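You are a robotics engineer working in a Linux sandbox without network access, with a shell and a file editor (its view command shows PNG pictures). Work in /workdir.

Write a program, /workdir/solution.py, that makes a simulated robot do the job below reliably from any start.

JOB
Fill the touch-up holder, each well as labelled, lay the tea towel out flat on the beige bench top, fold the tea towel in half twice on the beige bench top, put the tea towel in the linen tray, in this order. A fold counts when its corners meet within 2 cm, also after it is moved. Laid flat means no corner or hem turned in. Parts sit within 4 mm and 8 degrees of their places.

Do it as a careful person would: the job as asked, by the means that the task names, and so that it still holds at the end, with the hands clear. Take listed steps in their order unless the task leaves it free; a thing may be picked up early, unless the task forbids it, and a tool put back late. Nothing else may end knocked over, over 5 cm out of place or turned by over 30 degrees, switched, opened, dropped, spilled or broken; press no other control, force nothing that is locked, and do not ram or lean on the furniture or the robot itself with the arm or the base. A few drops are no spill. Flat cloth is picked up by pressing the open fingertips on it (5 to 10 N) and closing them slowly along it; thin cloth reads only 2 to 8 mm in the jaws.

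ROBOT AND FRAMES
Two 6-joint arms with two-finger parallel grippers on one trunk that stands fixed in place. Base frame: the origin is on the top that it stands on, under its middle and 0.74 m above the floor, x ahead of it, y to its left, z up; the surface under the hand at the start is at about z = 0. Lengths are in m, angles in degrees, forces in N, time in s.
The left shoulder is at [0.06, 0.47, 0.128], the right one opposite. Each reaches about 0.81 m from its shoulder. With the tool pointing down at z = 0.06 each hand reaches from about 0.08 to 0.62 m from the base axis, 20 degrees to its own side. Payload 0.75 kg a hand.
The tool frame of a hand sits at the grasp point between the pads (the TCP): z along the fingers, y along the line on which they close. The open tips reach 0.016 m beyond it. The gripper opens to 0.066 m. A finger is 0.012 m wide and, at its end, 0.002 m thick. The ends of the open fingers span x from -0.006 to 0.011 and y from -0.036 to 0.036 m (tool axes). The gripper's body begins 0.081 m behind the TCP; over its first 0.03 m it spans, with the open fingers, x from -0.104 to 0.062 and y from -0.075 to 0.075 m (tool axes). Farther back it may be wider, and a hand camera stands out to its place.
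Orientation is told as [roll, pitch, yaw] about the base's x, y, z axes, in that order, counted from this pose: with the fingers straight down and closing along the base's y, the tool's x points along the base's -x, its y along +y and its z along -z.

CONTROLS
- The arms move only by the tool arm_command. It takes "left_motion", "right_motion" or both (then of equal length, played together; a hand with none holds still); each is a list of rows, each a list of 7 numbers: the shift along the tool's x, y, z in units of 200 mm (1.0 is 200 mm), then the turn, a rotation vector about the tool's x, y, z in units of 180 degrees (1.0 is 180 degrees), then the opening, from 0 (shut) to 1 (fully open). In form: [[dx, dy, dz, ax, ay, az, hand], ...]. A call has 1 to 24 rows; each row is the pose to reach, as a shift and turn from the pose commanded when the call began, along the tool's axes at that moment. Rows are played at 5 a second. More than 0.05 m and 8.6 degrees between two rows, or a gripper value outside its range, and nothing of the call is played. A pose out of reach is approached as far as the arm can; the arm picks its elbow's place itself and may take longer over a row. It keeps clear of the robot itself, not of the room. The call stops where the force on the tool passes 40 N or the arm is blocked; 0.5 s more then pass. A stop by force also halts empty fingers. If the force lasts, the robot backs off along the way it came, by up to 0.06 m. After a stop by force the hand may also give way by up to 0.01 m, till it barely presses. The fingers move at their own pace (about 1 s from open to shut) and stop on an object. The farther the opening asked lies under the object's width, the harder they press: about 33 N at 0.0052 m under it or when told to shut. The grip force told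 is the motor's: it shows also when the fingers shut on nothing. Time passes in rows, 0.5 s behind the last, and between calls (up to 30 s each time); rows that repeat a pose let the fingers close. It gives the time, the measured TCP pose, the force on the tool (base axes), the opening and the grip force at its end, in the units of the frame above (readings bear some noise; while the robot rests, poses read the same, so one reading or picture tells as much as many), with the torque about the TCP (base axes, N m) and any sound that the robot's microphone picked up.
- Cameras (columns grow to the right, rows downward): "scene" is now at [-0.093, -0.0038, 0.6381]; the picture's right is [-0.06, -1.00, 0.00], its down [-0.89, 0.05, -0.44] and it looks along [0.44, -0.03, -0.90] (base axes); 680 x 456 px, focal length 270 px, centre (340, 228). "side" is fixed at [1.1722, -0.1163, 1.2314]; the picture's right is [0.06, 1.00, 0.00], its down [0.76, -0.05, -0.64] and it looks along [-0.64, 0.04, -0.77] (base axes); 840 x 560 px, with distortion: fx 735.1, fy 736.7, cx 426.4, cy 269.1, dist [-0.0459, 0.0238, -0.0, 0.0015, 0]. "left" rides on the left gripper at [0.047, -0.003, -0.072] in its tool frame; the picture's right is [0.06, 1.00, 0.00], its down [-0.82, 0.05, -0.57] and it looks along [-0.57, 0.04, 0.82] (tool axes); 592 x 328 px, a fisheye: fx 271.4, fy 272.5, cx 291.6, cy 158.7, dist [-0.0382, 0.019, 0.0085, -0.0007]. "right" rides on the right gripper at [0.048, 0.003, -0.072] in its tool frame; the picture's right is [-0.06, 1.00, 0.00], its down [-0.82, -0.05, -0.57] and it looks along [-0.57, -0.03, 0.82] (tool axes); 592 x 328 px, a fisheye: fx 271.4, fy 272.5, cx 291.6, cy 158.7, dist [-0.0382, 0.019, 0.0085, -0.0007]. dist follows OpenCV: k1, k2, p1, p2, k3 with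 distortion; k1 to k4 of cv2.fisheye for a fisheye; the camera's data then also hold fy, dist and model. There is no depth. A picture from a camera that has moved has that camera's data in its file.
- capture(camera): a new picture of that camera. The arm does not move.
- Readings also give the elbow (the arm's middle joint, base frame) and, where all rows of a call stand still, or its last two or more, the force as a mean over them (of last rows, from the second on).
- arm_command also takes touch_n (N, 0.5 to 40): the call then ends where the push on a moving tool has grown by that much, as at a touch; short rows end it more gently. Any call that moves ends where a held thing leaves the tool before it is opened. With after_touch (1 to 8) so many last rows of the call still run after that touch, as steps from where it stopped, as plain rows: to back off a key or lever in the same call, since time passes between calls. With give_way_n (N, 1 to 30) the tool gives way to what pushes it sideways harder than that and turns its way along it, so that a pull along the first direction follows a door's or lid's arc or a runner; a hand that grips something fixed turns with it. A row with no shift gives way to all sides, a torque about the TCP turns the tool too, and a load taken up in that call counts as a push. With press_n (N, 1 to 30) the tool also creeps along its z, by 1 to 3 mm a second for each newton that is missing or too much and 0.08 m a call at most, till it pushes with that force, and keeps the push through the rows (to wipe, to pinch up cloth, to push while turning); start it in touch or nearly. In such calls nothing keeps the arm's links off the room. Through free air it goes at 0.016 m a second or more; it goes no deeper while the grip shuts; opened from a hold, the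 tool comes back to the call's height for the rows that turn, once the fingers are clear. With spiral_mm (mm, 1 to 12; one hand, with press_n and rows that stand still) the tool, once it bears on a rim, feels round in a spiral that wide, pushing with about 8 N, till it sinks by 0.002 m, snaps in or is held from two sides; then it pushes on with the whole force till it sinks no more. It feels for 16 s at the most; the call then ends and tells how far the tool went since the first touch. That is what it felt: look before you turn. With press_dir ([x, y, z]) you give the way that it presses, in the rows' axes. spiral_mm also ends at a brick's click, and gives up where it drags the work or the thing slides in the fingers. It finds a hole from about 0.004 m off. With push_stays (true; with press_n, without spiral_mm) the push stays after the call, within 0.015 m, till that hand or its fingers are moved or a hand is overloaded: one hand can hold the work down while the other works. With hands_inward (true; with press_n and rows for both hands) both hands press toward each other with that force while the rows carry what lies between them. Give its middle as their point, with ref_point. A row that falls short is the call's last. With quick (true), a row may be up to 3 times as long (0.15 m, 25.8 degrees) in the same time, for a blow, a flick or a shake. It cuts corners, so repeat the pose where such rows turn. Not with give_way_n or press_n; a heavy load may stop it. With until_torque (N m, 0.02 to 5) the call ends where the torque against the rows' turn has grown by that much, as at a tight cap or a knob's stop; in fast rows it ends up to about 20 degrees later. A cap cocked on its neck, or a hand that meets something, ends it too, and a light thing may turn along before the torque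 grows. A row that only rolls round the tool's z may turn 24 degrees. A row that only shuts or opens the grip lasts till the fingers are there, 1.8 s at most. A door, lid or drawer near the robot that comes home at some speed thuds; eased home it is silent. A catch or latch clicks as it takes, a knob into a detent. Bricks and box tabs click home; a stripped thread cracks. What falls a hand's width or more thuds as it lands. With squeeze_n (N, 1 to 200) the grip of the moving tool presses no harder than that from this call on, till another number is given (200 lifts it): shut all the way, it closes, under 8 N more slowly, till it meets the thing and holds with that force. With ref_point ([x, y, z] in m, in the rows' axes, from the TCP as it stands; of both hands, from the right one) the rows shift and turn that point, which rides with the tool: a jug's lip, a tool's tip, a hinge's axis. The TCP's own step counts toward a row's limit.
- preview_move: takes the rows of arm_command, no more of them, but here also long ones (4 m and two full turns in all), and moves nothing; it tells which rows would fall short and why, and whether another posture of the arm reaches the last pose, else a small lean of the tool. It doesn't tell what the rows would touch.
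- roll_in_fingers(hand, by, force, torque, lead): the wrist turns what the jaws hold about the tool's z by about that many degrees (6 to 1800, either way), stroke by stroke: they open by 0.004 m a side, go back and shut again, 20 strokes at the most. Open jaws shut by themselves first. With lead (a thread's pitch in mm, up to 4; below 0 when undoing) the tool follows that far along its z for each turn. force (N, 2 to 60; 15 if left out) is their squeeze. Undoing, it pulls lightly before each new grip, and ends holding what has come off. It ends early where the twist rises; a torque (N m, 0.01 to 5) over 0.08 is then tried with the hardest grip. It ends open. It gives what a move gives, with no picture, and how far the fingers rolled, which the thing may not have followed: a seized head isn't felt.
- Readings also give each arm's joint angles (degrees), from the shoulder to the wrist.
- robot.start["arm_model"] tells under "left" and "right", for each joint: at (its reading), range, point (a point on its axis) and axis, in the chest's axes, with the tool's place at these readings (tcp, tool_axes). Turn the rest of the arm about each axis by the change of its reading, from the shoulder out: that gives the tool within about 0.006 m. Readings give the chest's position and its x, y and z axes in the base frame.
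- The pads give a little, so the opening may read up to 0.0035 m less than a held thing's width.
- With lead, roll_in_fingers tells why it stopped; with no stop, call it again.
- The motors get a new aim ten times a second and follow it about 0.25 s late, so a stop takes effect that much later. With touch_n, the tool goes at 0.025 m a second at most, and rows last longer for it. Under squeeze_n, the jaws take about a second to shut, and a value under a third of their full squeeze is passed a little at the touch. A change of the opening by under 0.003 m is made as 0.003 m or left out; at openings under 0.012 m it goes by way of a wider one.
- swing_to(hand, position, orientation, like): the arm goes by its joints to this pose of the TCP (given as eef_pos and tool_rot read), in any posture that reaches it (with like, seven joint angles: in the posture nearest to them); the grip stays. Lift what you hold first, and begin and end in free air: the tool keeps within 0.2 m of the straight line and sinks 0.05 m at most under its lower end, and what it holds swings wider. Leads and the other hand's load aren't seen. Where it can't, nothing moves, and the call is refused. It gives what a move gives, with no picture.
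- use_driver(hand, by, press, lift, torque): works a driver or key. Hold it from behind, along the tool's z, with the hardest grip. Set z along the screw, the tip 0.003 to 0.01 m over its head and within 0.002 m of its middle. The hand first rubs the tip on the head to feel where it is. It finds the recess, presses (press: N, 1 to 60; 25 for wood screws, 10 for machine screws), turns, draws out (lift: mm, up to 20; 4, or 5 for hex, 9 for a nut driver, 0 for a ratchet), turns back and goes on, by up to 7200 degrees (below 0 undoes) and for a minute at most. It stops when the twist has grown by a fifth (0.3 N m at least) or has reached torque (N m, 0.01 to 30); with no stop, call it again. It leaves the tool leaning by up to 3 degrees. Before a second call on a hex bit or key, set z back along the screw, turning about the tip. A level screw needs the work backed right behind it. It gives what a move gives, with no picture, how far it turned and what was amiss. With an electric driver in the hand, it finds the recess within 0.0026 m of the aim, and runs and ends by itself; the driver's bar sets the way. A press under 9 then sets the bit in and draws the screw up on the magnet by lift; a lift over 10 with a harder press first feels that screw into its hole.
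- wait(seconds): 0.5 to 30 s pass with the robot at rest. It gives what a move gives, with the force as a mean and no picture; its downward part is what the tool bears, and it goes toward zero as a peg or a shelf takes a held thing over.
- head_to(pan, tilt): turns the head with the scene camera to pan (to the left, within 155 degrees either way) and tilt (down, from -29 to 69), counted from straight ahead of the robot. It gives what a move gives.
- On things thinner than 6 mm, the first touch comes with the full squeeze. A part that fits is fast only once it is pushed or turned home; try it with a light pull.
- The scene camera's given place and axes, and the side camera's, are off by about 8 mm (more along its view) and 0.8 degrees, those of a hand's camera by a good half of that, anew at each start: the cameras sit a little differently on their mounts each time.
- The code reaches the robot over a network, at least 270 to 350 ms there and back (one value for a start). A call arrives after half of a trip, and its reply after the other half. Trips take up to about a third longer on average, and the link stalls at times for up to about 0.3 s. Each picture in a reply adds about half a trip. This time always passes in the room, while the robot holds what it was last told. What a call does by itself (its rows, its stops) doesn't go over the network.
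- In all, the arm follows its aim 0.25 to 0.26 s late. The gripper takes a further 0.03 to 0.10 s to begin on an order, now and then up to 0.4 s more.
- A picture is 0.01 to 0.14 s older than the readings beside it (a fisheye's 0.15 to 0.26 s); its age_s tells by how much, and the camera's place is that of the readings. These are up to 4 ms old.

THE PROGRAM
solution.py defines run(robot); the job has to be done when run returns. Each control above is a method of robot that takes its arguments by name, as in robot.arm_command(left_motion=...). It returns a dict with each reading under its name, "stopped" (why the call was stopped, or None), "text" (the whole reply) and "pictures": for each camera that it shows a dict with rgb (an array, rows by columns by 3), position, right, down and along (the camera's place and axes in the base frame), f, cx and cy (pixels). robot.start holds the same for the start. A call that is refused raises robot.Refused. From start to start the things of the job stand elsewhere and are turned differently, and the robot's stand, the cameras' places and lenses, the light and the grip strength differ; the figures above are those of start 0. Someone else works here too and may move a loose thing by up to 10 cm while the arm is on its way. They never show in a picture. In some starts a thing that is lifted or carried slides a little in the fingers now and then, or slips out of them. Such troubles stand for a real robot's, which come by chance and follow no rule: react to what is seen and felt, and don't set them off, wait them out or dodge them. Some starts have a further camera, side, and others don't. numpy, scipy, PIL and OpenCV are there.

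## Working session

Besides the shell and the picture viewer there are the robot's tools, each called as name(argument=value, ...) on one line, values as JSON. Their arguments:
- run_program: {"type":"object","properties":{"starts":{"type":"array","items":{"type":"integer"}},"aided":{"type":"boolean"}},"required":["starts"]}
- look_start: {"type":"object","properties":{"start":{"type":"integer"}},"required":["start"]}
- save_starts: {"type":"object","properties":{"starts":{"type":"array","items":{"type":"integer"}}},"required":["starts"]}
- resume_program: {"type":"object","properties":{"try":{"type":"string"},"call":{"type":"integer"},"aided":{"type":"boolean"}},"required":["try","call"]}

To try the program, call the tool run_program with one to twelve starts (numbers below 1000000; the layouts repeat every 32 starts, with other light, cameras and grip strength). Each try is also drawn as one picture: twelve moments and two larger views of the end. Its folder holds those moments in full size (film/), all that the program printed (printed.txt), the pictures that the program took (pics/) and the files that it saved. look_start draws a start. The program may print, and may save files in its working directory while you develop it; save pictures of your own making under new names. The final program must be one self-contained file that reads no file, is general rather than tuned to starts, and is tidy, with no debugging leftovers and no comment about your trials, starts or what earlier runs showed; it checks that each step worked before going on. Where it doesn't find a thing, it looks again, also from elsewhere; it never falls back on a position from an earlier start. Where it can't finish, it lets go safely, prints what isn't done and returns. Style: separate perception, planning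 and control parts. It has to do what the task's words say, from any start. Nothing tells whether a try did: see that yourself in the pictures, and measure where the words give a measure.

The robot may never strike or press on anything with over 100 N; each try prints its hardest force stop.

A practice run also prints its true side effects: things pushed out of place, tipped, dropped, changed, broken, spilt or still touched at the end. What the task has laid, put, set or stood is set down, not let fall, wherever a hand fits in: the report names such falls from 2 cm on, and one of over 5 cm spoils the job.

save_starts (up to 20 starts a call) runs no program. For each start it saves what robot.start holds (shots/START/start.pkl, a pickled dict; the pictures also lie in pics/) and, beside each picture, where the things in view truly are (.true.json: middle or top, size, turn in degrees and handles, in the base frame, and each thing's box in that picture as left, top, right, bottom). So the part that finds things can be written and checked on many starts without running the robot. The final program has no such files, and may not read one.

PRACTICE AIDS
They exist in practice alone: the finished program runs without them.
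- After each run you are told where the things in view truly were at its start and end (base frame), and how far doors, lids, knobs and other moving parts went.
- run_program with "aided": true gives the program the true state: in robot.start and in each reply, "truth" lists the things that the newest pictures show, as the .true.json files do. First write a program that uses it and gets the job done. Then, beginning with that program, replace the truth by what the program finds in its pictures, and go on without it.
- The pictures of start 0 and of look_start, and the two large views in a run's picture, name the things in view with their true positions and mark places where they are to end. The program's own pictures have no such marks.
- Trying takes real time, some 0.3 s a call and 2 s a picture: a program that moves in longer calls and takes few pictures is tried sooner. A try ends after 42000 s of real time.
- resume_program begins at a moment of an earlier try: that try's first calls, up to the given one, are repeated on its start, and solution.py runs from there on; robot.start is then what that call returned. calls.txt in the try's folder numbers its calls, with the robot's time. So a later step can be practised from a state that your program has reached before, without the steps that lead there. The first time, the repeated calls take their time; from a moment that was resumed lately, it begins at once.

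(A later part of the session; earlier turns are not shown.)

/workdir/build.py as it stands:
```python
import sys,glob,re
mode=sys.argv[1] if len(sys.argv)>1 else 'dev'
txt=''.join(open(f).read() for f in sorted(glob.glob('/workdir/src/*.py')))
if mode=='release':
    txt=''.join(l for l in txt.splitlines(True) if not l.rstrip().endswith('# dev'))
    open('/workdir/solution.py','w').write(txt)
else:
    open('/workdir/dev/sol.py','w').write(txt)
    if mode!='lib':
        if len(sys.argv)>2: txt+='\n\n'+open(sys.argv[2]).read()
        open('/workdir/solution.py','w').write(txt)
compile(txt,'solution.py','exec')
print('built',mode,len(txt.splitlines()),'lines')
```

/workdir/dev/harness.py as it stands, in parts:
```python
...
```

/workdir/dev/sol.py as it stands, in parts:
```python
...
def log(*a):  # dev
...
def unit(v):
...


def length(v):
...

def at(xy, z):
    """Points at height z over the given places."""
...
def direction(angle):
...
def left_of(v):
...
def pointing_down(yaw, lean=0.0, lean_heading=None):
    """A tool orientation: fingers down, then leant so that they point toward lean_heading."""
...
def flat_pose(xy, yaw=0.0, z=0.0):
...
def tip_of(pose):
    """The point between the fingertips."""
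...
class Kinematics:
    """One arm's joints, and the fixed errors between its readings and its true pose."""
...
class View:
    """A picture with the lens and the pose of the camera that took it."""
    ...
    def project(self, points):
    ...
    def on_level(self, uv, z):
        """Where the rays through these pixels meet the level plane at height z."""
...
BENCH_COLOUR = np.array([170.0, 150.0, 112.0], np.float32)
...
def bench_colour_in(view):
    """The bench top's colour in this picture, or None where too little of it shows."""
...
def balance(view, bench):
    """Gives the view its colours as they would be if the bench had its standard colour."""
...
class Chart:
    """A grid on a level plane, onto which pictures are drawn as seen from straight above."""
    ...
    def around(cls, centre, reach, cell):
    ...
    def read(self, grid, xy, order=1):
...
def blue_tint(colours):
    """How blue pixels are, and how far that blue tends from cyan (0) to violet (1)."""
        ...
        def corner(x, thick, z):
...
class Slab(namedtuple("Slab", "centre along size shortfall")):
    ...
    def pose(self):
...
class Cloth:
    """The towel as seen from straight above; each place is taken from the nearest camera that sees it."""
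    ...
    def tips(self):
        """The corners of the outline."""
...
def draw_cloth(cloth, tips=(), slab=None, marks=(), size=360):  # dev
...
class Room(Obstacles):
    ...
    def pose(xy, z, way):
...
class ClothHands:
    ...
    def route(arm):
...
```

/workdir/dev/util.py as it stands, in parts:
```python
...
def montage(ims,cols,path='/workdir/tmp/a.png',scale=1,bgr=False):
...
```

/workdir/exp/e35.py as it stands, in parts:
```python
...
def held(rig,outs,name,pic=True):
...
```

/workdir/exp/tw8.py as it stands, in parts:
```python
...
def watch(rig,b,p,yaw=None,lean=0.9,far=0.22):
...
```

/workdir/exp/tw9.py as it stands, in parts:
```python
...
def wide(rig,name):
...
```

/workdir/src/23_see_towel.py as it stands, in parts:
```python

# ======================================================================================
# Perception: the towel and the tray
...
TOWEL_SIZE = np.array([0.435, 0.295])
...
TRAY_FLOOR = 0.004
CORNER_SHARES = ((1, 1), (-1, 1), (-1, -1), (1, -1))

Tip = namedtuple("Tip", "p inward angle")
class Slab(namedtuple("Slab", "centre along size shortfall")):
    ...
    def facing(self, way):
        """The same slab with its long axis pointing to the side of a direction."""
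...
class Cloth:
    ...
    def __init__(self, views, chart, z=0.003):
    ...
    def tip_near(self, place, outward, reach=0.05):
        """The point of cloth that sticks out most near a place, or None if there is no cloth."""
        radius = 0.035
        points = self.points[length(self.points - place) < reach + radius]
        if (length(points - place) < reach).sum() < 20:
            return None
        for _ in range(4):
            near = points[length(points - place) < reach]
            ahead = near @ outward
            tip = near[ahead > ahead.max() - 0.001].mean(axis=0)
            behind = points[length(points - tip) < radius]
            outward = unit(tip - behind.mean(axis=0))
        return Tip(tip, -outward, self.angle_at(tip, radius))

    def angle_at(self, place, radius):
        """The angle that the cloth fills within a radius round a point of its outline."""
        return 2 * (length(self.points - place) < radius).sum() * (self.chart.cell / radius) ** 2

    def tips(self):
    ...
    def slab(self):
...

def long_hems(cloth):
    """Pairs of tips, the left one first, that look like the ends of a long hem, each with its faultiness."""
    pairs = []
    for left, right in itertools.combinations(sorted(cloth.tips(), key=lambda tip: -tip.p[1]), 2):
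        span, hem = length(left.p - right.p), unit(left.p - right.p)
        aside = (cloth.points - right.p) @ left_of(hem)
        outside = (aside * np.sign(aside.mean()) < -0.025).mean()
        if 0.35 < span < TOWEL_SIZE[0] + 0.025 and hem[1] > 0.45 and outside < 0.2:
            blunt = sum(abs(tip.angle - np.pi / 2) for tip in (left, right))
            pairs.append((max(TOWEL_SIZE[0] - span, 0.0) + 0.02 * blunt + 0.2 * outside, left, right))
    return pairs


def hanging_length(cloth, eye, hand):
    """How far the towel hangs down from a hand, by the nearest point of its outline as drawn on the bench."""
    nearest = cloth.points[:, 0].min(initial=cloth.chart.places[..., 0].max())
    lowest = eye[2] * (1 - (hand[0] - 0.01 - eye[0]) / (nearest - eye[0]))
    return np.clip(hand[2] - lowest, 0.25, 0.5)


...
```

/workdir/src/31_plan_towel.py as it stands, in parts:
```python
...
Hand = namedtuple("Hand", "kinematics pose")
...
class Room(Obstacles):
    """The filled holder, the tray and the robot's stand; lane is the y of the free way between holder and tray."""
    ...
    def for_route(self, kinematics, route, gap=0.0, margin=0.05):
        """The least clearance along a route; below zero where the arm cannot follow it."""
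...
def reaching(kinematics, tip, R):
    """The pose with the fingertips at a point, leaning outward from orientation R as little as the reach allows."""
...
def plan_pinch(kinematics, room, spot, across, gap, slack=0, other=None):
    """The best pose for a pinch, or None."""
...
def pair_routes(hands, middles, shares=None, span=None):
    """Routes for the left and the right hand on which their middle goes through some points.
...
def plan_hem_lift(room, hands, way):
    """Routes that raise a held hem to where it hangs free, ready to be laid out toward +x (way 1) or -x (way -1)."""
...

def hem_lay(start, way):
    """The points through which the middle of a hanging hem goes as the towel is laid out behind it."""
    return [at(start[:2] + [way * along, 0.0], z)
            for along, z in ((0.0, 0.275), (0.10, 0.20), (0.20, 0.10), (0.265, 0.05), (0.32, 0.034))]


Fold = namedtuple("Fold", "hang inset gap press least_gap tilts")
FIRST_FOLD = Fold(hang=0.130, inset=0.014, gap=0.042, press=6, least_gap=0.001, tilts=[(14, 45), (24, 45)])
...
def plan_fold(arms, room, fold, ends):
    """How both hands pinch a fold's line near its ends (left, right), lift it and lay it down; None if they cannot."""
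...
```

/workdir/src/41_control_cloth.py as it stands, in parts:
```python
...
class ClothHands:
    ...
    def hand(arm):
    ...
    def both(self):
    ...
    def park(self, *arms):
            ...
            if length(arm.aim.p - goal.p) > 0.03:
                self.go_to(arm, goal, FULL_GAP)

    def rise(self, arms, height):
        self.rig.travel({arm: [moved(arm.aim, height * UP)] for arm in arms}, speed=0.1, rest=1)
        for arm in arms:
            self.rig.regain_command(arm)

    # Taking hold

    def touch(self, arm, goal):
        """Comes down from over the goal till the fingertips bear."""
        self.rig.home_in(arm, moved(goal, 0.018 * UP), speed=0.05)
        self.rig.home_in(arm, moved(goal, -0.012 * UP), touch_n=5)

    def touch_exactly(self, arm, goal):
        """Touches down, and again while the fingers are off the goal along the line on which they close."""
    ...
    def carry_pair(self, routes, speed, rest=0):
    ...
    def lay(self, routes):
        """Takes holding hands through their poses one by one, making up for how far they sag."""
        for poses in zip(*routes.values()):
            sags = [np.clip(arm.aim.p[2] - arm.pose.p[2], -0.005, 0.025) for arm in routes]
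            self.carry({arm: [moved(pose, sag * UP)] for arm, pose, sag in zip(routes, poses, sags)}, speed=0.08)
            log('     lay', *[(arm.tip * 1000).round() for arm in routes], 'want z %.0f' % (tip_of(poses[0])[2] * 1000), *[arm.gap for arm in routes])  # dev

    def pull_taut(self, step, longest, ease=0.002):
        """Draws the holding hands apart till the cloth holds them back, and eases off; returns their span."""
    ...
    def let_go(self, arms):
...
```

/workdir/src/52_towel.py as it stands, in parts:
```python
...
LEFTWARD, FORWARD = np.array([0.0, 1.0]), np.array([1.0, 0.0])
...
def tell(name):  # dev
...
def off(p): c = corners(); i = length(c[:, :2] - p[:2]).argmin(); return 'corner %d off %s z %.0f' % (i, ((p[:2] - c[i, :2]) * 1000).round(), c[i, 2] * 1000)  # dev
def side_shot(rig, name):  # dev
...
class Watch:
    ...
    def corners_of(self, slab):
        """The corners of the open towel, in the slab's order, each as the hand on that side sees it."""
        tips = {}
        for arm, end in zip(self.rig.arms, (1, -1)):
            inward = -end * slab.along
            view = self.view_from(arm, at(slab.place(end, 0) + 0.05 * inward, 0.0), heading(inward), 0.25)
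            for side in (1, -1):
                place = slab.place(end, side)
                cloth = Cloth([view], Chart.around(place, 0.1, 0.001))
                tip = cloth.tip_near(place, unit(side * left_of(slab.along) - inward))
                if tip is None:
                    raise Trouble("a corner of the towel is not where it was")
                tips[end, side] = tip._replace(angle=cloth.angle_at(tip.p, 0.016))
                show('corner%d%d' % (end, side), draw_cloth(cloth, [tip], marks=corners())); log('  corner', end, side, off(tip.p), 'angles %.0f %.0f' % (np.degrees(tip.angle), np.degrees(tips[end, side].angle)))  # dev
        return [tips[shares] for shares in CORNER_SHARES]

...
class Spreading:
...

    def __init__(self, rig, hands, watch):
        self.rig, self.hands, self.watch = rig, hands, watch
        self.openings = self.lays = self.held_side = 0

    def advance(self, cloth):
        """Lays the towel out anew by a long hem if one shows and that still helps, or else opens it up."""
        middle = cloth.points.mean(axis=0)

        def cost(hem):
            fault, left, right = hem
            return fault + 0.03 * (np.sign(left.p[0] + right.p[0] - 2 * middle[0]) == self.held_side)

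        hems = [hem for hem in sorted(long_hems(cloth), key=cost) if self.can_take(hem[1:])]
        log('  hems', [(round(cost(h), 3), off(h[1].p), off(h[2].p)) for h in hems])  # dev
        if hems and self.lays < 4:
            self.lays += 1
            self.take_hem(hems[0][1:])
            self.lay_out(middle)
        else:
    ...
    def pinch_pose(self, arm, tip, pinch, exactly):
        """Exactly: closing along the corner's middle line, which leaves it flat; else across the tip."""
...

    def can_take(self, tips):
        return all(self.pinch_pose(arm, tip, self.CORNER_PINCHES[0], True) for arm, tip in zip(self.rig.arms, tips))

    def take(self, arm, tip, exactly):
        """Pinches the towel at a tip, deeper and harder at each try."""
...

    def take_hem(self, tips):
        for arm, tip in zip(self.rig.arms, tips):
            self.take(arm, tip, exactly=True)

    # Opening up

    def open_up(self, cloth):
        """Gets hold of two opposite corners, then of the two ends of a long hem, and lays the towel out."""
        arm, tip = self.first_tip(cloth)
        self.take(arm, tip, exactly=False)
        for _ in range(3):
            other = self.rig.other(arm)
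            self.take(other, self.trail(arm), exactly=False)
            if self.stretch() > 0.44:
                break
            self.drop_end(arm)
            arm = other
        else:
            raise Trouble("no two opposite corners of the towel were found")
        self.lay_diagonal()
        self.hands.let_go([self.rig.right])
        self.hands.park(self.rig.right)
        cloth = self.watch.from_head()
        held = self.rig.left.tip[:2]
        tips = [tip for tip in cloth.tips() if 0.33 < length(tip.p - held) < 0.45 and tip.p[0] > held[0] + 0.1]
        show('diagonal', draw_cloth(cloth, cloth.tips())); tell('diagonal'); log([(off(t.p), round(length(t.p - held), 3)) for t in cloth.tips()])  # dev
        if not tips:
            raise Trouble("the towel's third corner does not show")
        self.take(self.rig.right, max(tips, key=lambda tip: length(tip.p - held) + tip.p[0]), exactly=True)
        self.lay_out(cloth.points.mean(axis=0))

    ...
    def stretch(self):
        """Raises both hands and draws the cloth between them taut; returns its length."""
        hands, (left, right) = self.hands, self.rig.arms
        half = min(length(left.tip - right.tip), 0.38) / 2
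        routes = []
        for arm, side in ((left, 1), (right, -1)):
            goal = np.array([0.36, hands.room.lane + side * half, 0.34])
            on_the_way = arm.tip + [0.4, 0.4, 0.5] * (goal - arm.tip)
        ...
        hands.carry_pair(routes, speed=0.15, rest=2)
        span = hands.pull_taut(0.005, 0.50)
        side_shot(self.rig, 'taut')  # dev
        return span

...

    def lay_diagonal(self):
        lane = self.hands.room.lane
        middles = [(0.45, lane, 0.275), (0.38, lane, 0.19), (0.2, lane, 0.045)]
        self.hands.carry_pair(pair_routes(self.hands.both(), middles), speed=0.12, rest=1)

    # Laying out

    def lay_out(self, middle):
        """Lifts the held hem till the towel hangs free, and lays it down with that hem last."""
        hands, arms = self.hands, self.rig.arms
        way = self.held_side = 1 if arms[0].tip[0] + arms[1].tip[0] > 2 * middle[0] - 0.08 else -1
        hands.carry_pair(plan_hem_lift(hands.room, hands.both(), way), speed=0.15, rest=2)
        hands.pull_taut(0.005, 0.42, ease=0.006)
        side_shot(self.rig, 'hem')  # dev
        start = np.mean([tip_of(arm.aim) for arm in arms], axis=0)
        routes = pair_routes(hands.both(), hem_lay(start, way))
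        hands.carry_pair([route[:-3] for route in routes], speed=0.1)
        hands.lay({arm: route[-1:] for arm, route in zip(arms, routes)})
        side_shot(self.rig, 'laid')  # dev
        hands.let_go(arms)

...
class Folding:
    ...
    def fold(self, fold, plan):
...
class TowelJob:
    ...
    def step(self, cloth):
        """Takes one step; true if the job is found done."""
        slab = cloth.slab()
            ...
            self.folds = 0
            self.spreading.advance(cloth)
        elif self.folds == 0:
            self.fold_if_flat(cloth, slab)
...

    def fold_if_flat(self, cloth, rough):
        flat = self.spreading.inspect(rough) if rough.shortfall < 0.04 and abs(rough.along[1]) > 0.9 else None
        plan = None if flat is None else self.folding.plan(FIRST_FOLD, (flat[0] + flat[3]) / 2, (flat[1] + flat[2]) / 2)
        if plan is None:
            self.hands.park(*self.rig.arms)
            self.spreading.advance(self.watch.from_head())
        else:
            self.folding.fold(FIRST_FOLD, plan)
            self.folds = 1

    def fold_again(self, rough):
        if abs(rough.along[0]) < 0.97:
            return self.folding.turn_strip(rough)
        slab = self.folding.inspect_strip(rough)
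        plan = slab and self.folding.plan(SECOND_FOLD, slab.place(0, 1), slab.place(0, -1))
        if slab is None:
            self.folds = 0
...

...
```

```bash
cd /workdir && cat > dev/t44.py <<'E'
from util import *
def load(f):
    d=json.load(open(f)); d['rgb']=cv2.imread(f[:-5]+'.png')[...,::-1]; v=View(d); b=bench_colour_in(v); balance(v,BENCH_COLOUR if b is None else b); return v
def tight(cloth):
    blue=blue_tint(cloth.colours)[0]>0.04
    near=ndimage.distance_transform_edt(~blue)*cloth.chart.cell<0.006
    return cloth.mask&(ndimage.distance_transform_edt(near)*cloth.chart.cell>0.0055)
ims=[]
for run,lo in (('054',371),('053',370),('049',239)):
    for f in sorted(glob.glob(f'/workdir/runs/{run}_start0/pics/*t.json')):
        if len(ims)>=88: break
        v=load(f)
        if not 0.15<v.pose.p[2]<0.3 or v.pose.R[2,2]>-0.6: continue
        uv=np.array([v.centre+[0,-30]]); c=v.on_level(uv,0)[0]
        rough=Cloth([v],Chart.around(c,0.2,0.002))
        if rough.area<0.01: continue
        for t in rough.tips():
            px=v.project(at(t.p,0.))
            if px[1]>190 or px[1]<25 or length(px-v.centre)>235: continue
            cl=Cloth([v],Chart.around(t.p,0.05,0.001)); m=tight(cl); P=cl.chart.places[m]
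            P=P[length(P-t.p)<0.045]
            if len(P)<200: continue
            d=P@t.inward; tip=P[d<d.min()+0.001].mean(0); A=(d<d.min()+0.010).sum()
            cl.mask=m; im=np.ascontiguousarray(draw_cloth(cl)); im=cv2.resize(im,None,fx=1.25,fy=1.25)
            cv2.putText(im,'%d %.0f'%(A,np.degrees(2*(length(P-tip)<0.016).sum()/256)),(2,12),0,0.45,(255,255,0),1); ims.append(im)
print(len(ims)); montage(ims[:88],11)
E
cd dev && python3 t44.py
```

```text
90
```

View /workdir/tmp/a.png

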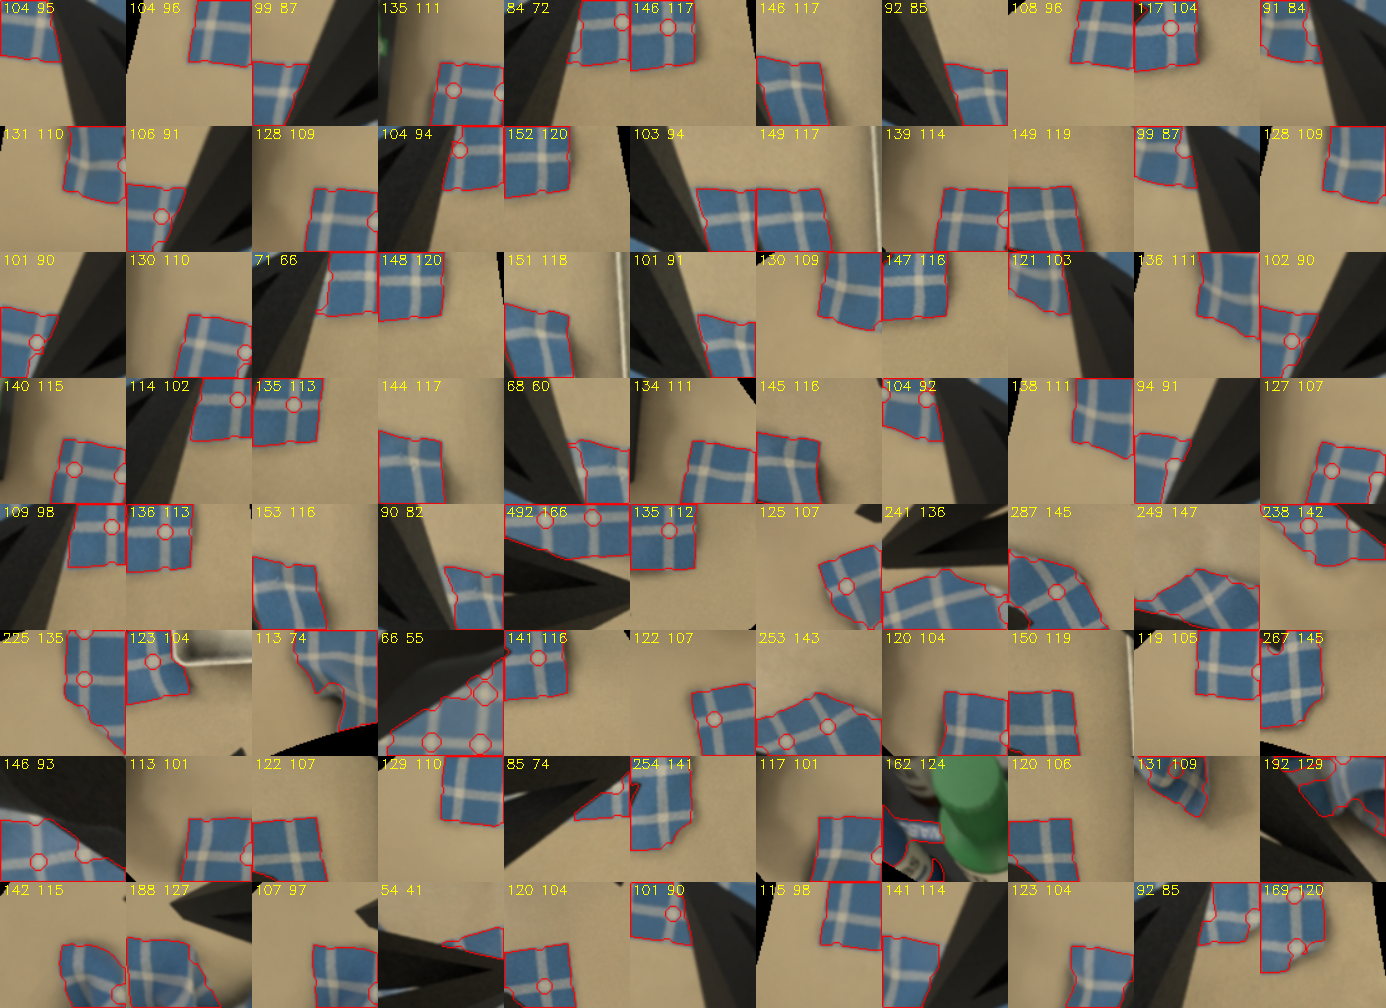

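```bash
cd /workdir && python3 - <<'E'
p='src/23_see_towel.py'; s=open(p).read()
s=s.replace('''        return Tip(tip, -outward, self.angle_at(tip, radius))

    def angle_at(self, place, radius):
        """The angle that the cloth fills within a radius round a point of its outline."""
        return 2 * (length(self.points - place) < radius).sum() * (self.chart.cell / radius) ** 2
''','''        return Tip(tip, -outward, 2 * len(behind) * (self.chart.cell / radius) ** 2)

    def corner_near(self, place, inward):
        """A corner by the sharp edge of its blue, with its angle just behind the tip; None if there is no cloth."""
        cell, depth = self.chart.cell, 0.01
        bridged = ndimage.distance_transform_edt(blue_tint(self.colours)[0] < 0.04) * cell < 0.006
        tight = self.mask & ndimage.binary_fill_holes(ndimage.distance_transform_edt(bridged) * cell > 0.0055)
        points = self.chart.places[tight & (length(self.chart.places - place) < 0.08)]
        if len(points) < 200:
            return None
        behind = points @ inward - (points @ inward).min()
        angle = 2 * np.arctan((behind < depth).sum() * (cell / depth) ** 2)
        return Tip(points[behind < 0.0015].mean(axis=0), inward, angle)
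''')
a=s.index('def long_hems'); b=s.index('def hanging_length')
s=s[:a]+'''Hem = namedtuple("Hem", "fault left right way")


def hem_between(left, right, middle, fault=0.0):
    """A long hem; way is 1 if it lies beyond the cloth's middle, and -1 if it lies before it."""
    blunt = sum(abs(tip.angle - SHARP_CORNER) for tip in (left, right))
    fault += max(TOWEL_SIZE[0] - length(left.p - right.p), 0.0) + 0.03 * blunt
    return Hem(fault, left, right, int(np.copysign(1, (middle - right.p) @ left_of(left.p - right.p))))


def long_hems(cloth):
    """The pairs of tips that look like the ends of a long hem."""
    hems = []
    for left, right in itertools.combinations(sorted(cloth.tips(), key=lambda tip: -tip.p[1]), 2):
        span, hem = length(left.p - right.p), unit(left.p - right.p)
        aside = (cloth.points - right.p) @ left_of(hem)
        outside = (aside * np.sign(aside.mean()) < -0.025).mean()
        if 0.35 < span < TOWEL_SIZE[0] + 0.025 and hem[1] > 0.45 and outside < 0.2 and cloth.area > 0.08:
            hems.append(hem_between(left, right, cloth.points.mean(axis=0), 0.2 * outside))
    return hems


def lies_flat(corners):
    """Whether these four corners are sharp and as far apart as the towel is long and wide."""
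    places = np.array([corner.p for corner in corners])
    short = np.tile(TOWEL_SIZE, 2) - length(places - np.roll(places, -1, axis=0))
    log('  short', (short * 1000).round(), 'angles', np.degrees([c.angle for c in corners]).round())  # dev
    return (np.abs(short) < [0.026, 0.020] * 2).all() and max(corner.angle for corner in corners) < BLUNT_CORNER


'''+s[b:]
s=s.replace("CORNER_SHARES = ","SHARP_CORNER, BLUNT_CORNER = np.radians([100, 120])\nCORNER_SHARES = ")
open(p,'w').write(s)

p='src/31_plan_towel.py'; s=open(p).read()
a=s.index('def hem_lay'); b=s.index('Fold = namedtuple')
s=s[:a]+'''def plan_lay(hands, end_x, top):
    """Poses for two hands that lay hanging cloth out from a height.

    They sink slowly at first, so that its lower corners slide on the bench and are not turned under.
    """
    start = np.mean([tip_of(hand.pose) for hand in hands], axis=0)
    shares, heights = np.array([(0.0, 1.0), (0.36, 0.76), (0.64, 0.57), (0.83, 0.38), (0.95, 0.21), (1.0, 0.145)]).T
    middles = at(start[:2] + shares[:, None] * [end_x - start[0], 0.0], heights * top)
    return [route[2::3] for route in pair_routes(hands, middles)]


'''+s[b:]
open(p,'w').write(s)

p='src/41_control_cloth.py'; s=open(p).read()
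s=s.replace("-0.005, 0.025) for arm in routes]","-0.005, 0.035) for arm in routes]")
open(p,'w').write(s)

p='src/52_towel.py'; s=open(p).read()
s=s.replace('''                tip = cloth.tip_near(place, unit(side * left_of(slab.along) - inward))
''','''                tip = cloth.corner_near(place, unit(inward - side * left_of(slab.along)))
''').replace("tips[end, side] = tip._replace(angle=cloth.angle_at(tip.p, 0.016))","tips[end, side] = tip").replace("'angles %.0f %.0f' % (np.degrees(tip.angle), np.degrees(tips[end, side].angle))","'angle %.0f' % np.degrees(tip.angle)")
a=s.index('    def __init__(self, rig, hands, watch):\n        self.rig, self.hands, self.watch = rig, hands, watch\n        self.openings'); b=s.index('    # Taking hold')
s=s[:a]+'''    def __init__(self, rig, hands, watch):
        self.rig, self.hands, self.watch = rig, hands, watch
        self.openings = self.lays = self.last_way = 0

    def advance(self, cloth, hems):
        """Lays the towel out anew by the best of these hems while that still helps, or else opens it up."""
        hems = sorted(filter(self.can_take, hems), key=lambda hem: hem.fault + 0.012 * (hem.way == self.last_way))
        log('  hems', [(round(h.fault, 3), h.way, off(h.left.p), off(h.right.p)) for h in hems])  # dev
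        if hems and self.lays < (8 if cloth.area > 0.118 else 3):
            self.lays += 1
            for arm, tip in zip(self.rig.arms, (hems[0].left, hems[0].right)):
                self.take(arm, tip, exactly=True)
            self.lay_out(hems[0].way)
        else:
            self.lays = 0
            self.open_up(cloth)

'''+s[b:]
s=s.replace('''    def can_take(self, tips):
        return all(self.pinch_pose(arm, tip, self.CORNER_PINCHES[0], True) for arm, tip in zip(self.rig.arms, tips))
''','''    def can_take(self, hem):
        return all(self.pinch_pose(arm, tip, self.CORNER_PINCHES[0], True)
                   for arm, tip in zip(self.rig.arms, (hem.left, hem.right)))
''')
s=s.replace('''
    def take_hem(self, tips):
        for arm, tip in zip(self.rig.arms, tips):
            self.take(arm, tip, exactly=True)
''','')
s=s.replace("if 0.33 < length(tip.p - held) < 0.45 and tip.p[0] > held[0] + 0.1]","if 0.29 < length(tip.p - held) < 0.45 and tip.p[0] > held[0] + 0.09]")
s=s.replace("        self.lay_out(cloth.points.mean(axis=0))","        self.lay_out(1)")
s=s.replace("span = hands.pull_taut(0.005, 0.50)","span = hands.pull_taut(0.005, 0.465)")
a=s.index('    def lay_diagonal'); b=s.index('# ======',a)
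s=s[:a]+'''    def lay_diagonal(self):
        """Lays the stretched diagonal down near the robot, with the two free corners beyond it."""
        hands = self.hands
        hands.carry_pair(pair_routes(hands.both(), [(0.49, hands.room.lane, 0.29)]), speed=0.12, rest=3)
        hands.lay(dict(zip(self.rig.arms, plan_lay(hands.both(), 0.165, 0.24))))

    # Laying out

    def lay_out(self, way):
        """Lifts the held hem till the towel hangs free, and lays it down toward +x (way 1) or -x (way -1)."""
        hands, self.last_way = self.hands, way
        hands.carry_pair(plan_hem_lift(hands.room, hands.both(), way), speed=0.15, rest=2)
        hands.pull_taut(0.005, 0.42, ease=0.006)
        side_shot(self.rig, 'hem')  # dev
        hands.lay(dict(zip(self.rig.arms, plan_lay(hands.both(), 0.475 if way > 0 else 0.14, 0.262))))
        side_shot(self.rig, 'laid')  # dev
        hands.let_go(self.rig.arms)


'''+s[b:]
s=s.replace("self.spreading.advance(cloth)\n","self.spreading.advance(cloth, long_hems(cloth))\n")
a=s.index('    def fold_if_flat'); b=s.index('    def fold_again')
s=s[:a]+'''    def fold_if_flat(self, cloth, rough):
        if rough.shortfall > 0.045 or abs(rough.along[1]) < 0.9:
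            return self.spreading.advance(cloth, long_hems(cloth))
        near_left, near_right, far_right, far_left = corners = self.watch.corners_of(rough.facing(LEFTWARD))
        tell('inspect')  # dev
        ends = (near_left.p + far_left.p) / 2, (near_right.p + far_right.p) / 2
        plan = self.folding.plan(FIRST_FOLD, *ends) if lies_flat(corners) else None
        if plan is None:
            self.hands.park(*self.rig.arms)
            self.spreading.advance(cloth, [hem_between(near_left, near_right, rough.centre),
                                           hem_between(far_left, far_right, rough.centre)])
        else:
            self.folding.fold(FIRST_FOLD, plan)
            self.folds = 1

'''+s[b:]
s=s.replace("near_left, near_right, far_right, far_left = corners = self","near_left, near_right, far_right, far_left = tips = self").replace("lies_flat(corners) else","lies_flat(tips) else")
open(p,'w').write(s)
E
sed -i 's/def lies_flat(corners):/def lies_flat(tips):/; s/np.array(\[corner.p for corner in corners\])/np.array([tip.p for tip in tips])/; s/for c in corners\]).round/for c in tips]).round/; s/max(corner.angle for corner in corners)/max(tip.angle for tip in tips)/' src/23_see_towel.py
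python3 build.py lib; cat > dev/t45.py <<'E'
from harness import *
KL,KR=Kinematics('left'),Kinematics('right'); Ks=[KL,KR]
for cx,cy in itertools.product((0.26,0.21),(-0.02,-0.07,-0.12)):
    room=Room(Ks,flat_pose((cx+0.215,cy+0.34)),flat_pose((cx+0.15,cy-0.395))); lane=room.lane
    res=[]
    for x,dy,ang in ((0.25,0,0),(0.24,-0.02,3),(0.24,0.02,-3),(0.375,0,0),(0.385,0.02,3),(0.385,-0.02,-3)):
        u=direction(np.pi/2+np.radians(ang)); c=np.array([x,lane+dy])
        res.append(plan_fold(Ks,room,FIRST_FOLD,np.array([c+0.2175*u,c-0.2175*u])) is not None)
    pin=[]
    for x,w in ((0.10,-1),(0.53,1)):
        for k,s in zip(Ks,(1,-1)):
            inw=unit(np.array([-w,-s])); p=plan_pinch(k,room,at(np.array([x,lane+s*0.2175])+0.035*inw,0.),inw,0.05,30); pin.append(None if p is None else round(np.degrees(np.arccos(-p.R[2,2]))))
    lay=[]
    for x0,x1,half,top,yaws in ((0.125,0.475,.18,.262,(-45,45)),(0.49,0.14,.18,.262,(45,-45)),(0.49,0.165,.235,.24,(0,0))):
        hs=[Hand(k,reaching(k,np.array([x0,lane+s*half,0.3]),pointing_down(np.radians(y)))) for k,s,y in zip(Ks,(1,-1),yaws)]
        lay.append([round(room.for_route(k,r),3) for k,r in zip(Ks,plan_lay(hs,x1,top))])
    print('RES',cx,cy,res,pin,lay)
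E
cd dev; python3 t45.py | grep RES
```

```text
built lib 2886 lines
RES 0.26 -0.02 [True, True, True, True, True, True] [0, 0, 0, 0] [[np.float64(0.053), np.float64(0.067)], [np.float64(0.09), np.float64(0.09)], [np.float64(0.09), np.float64(0.064)]]
RES 0.26 -0.07 [True, True, True, True, True, True] [0, 0, 5, 0] [[np.float64(0.034), np.float64(0.067)], [np.float64(0.056), np.float64(0.056)], [np.float64(0.09), np.float64(0.03)]]
RES 0.26 -0.12 [True, True, True, True, False, True] [0, 35, 10, 0] [[np.float64(0.005), np.float64(0.067)], [np.float64(0.035), np.float64(0.026)], [np.float64(0.081), np.float64(0.005)]]
RES 0.21 -0.02 [True, True, True, True, True, True] [0, 0, 0, 0] [[np.float64(0.065), np.float64(0.067)], [np.float64(0.09), np.float64(0.068)], [np.float64(0.076), np.float64(0.029)]]
RES 0.21 -0.07 [True, True, True, True, True, True] [0, 0, 5, 0] [[np.float64(0.034), np.float64(0.067)], [np.float64(0.056), np.float64(0.056)], [np.float64(0.076), np.float64(0.029)]]
RES 0.21 -0.12 [True, True, True, True, False, True] [0, 35, 10, 0] [[np.float64(0.005), np.float64(0.067)], [np.float64(0.035), np.float64(0.026)], [np.float64(0.076), np.float64(0.005)]]
```

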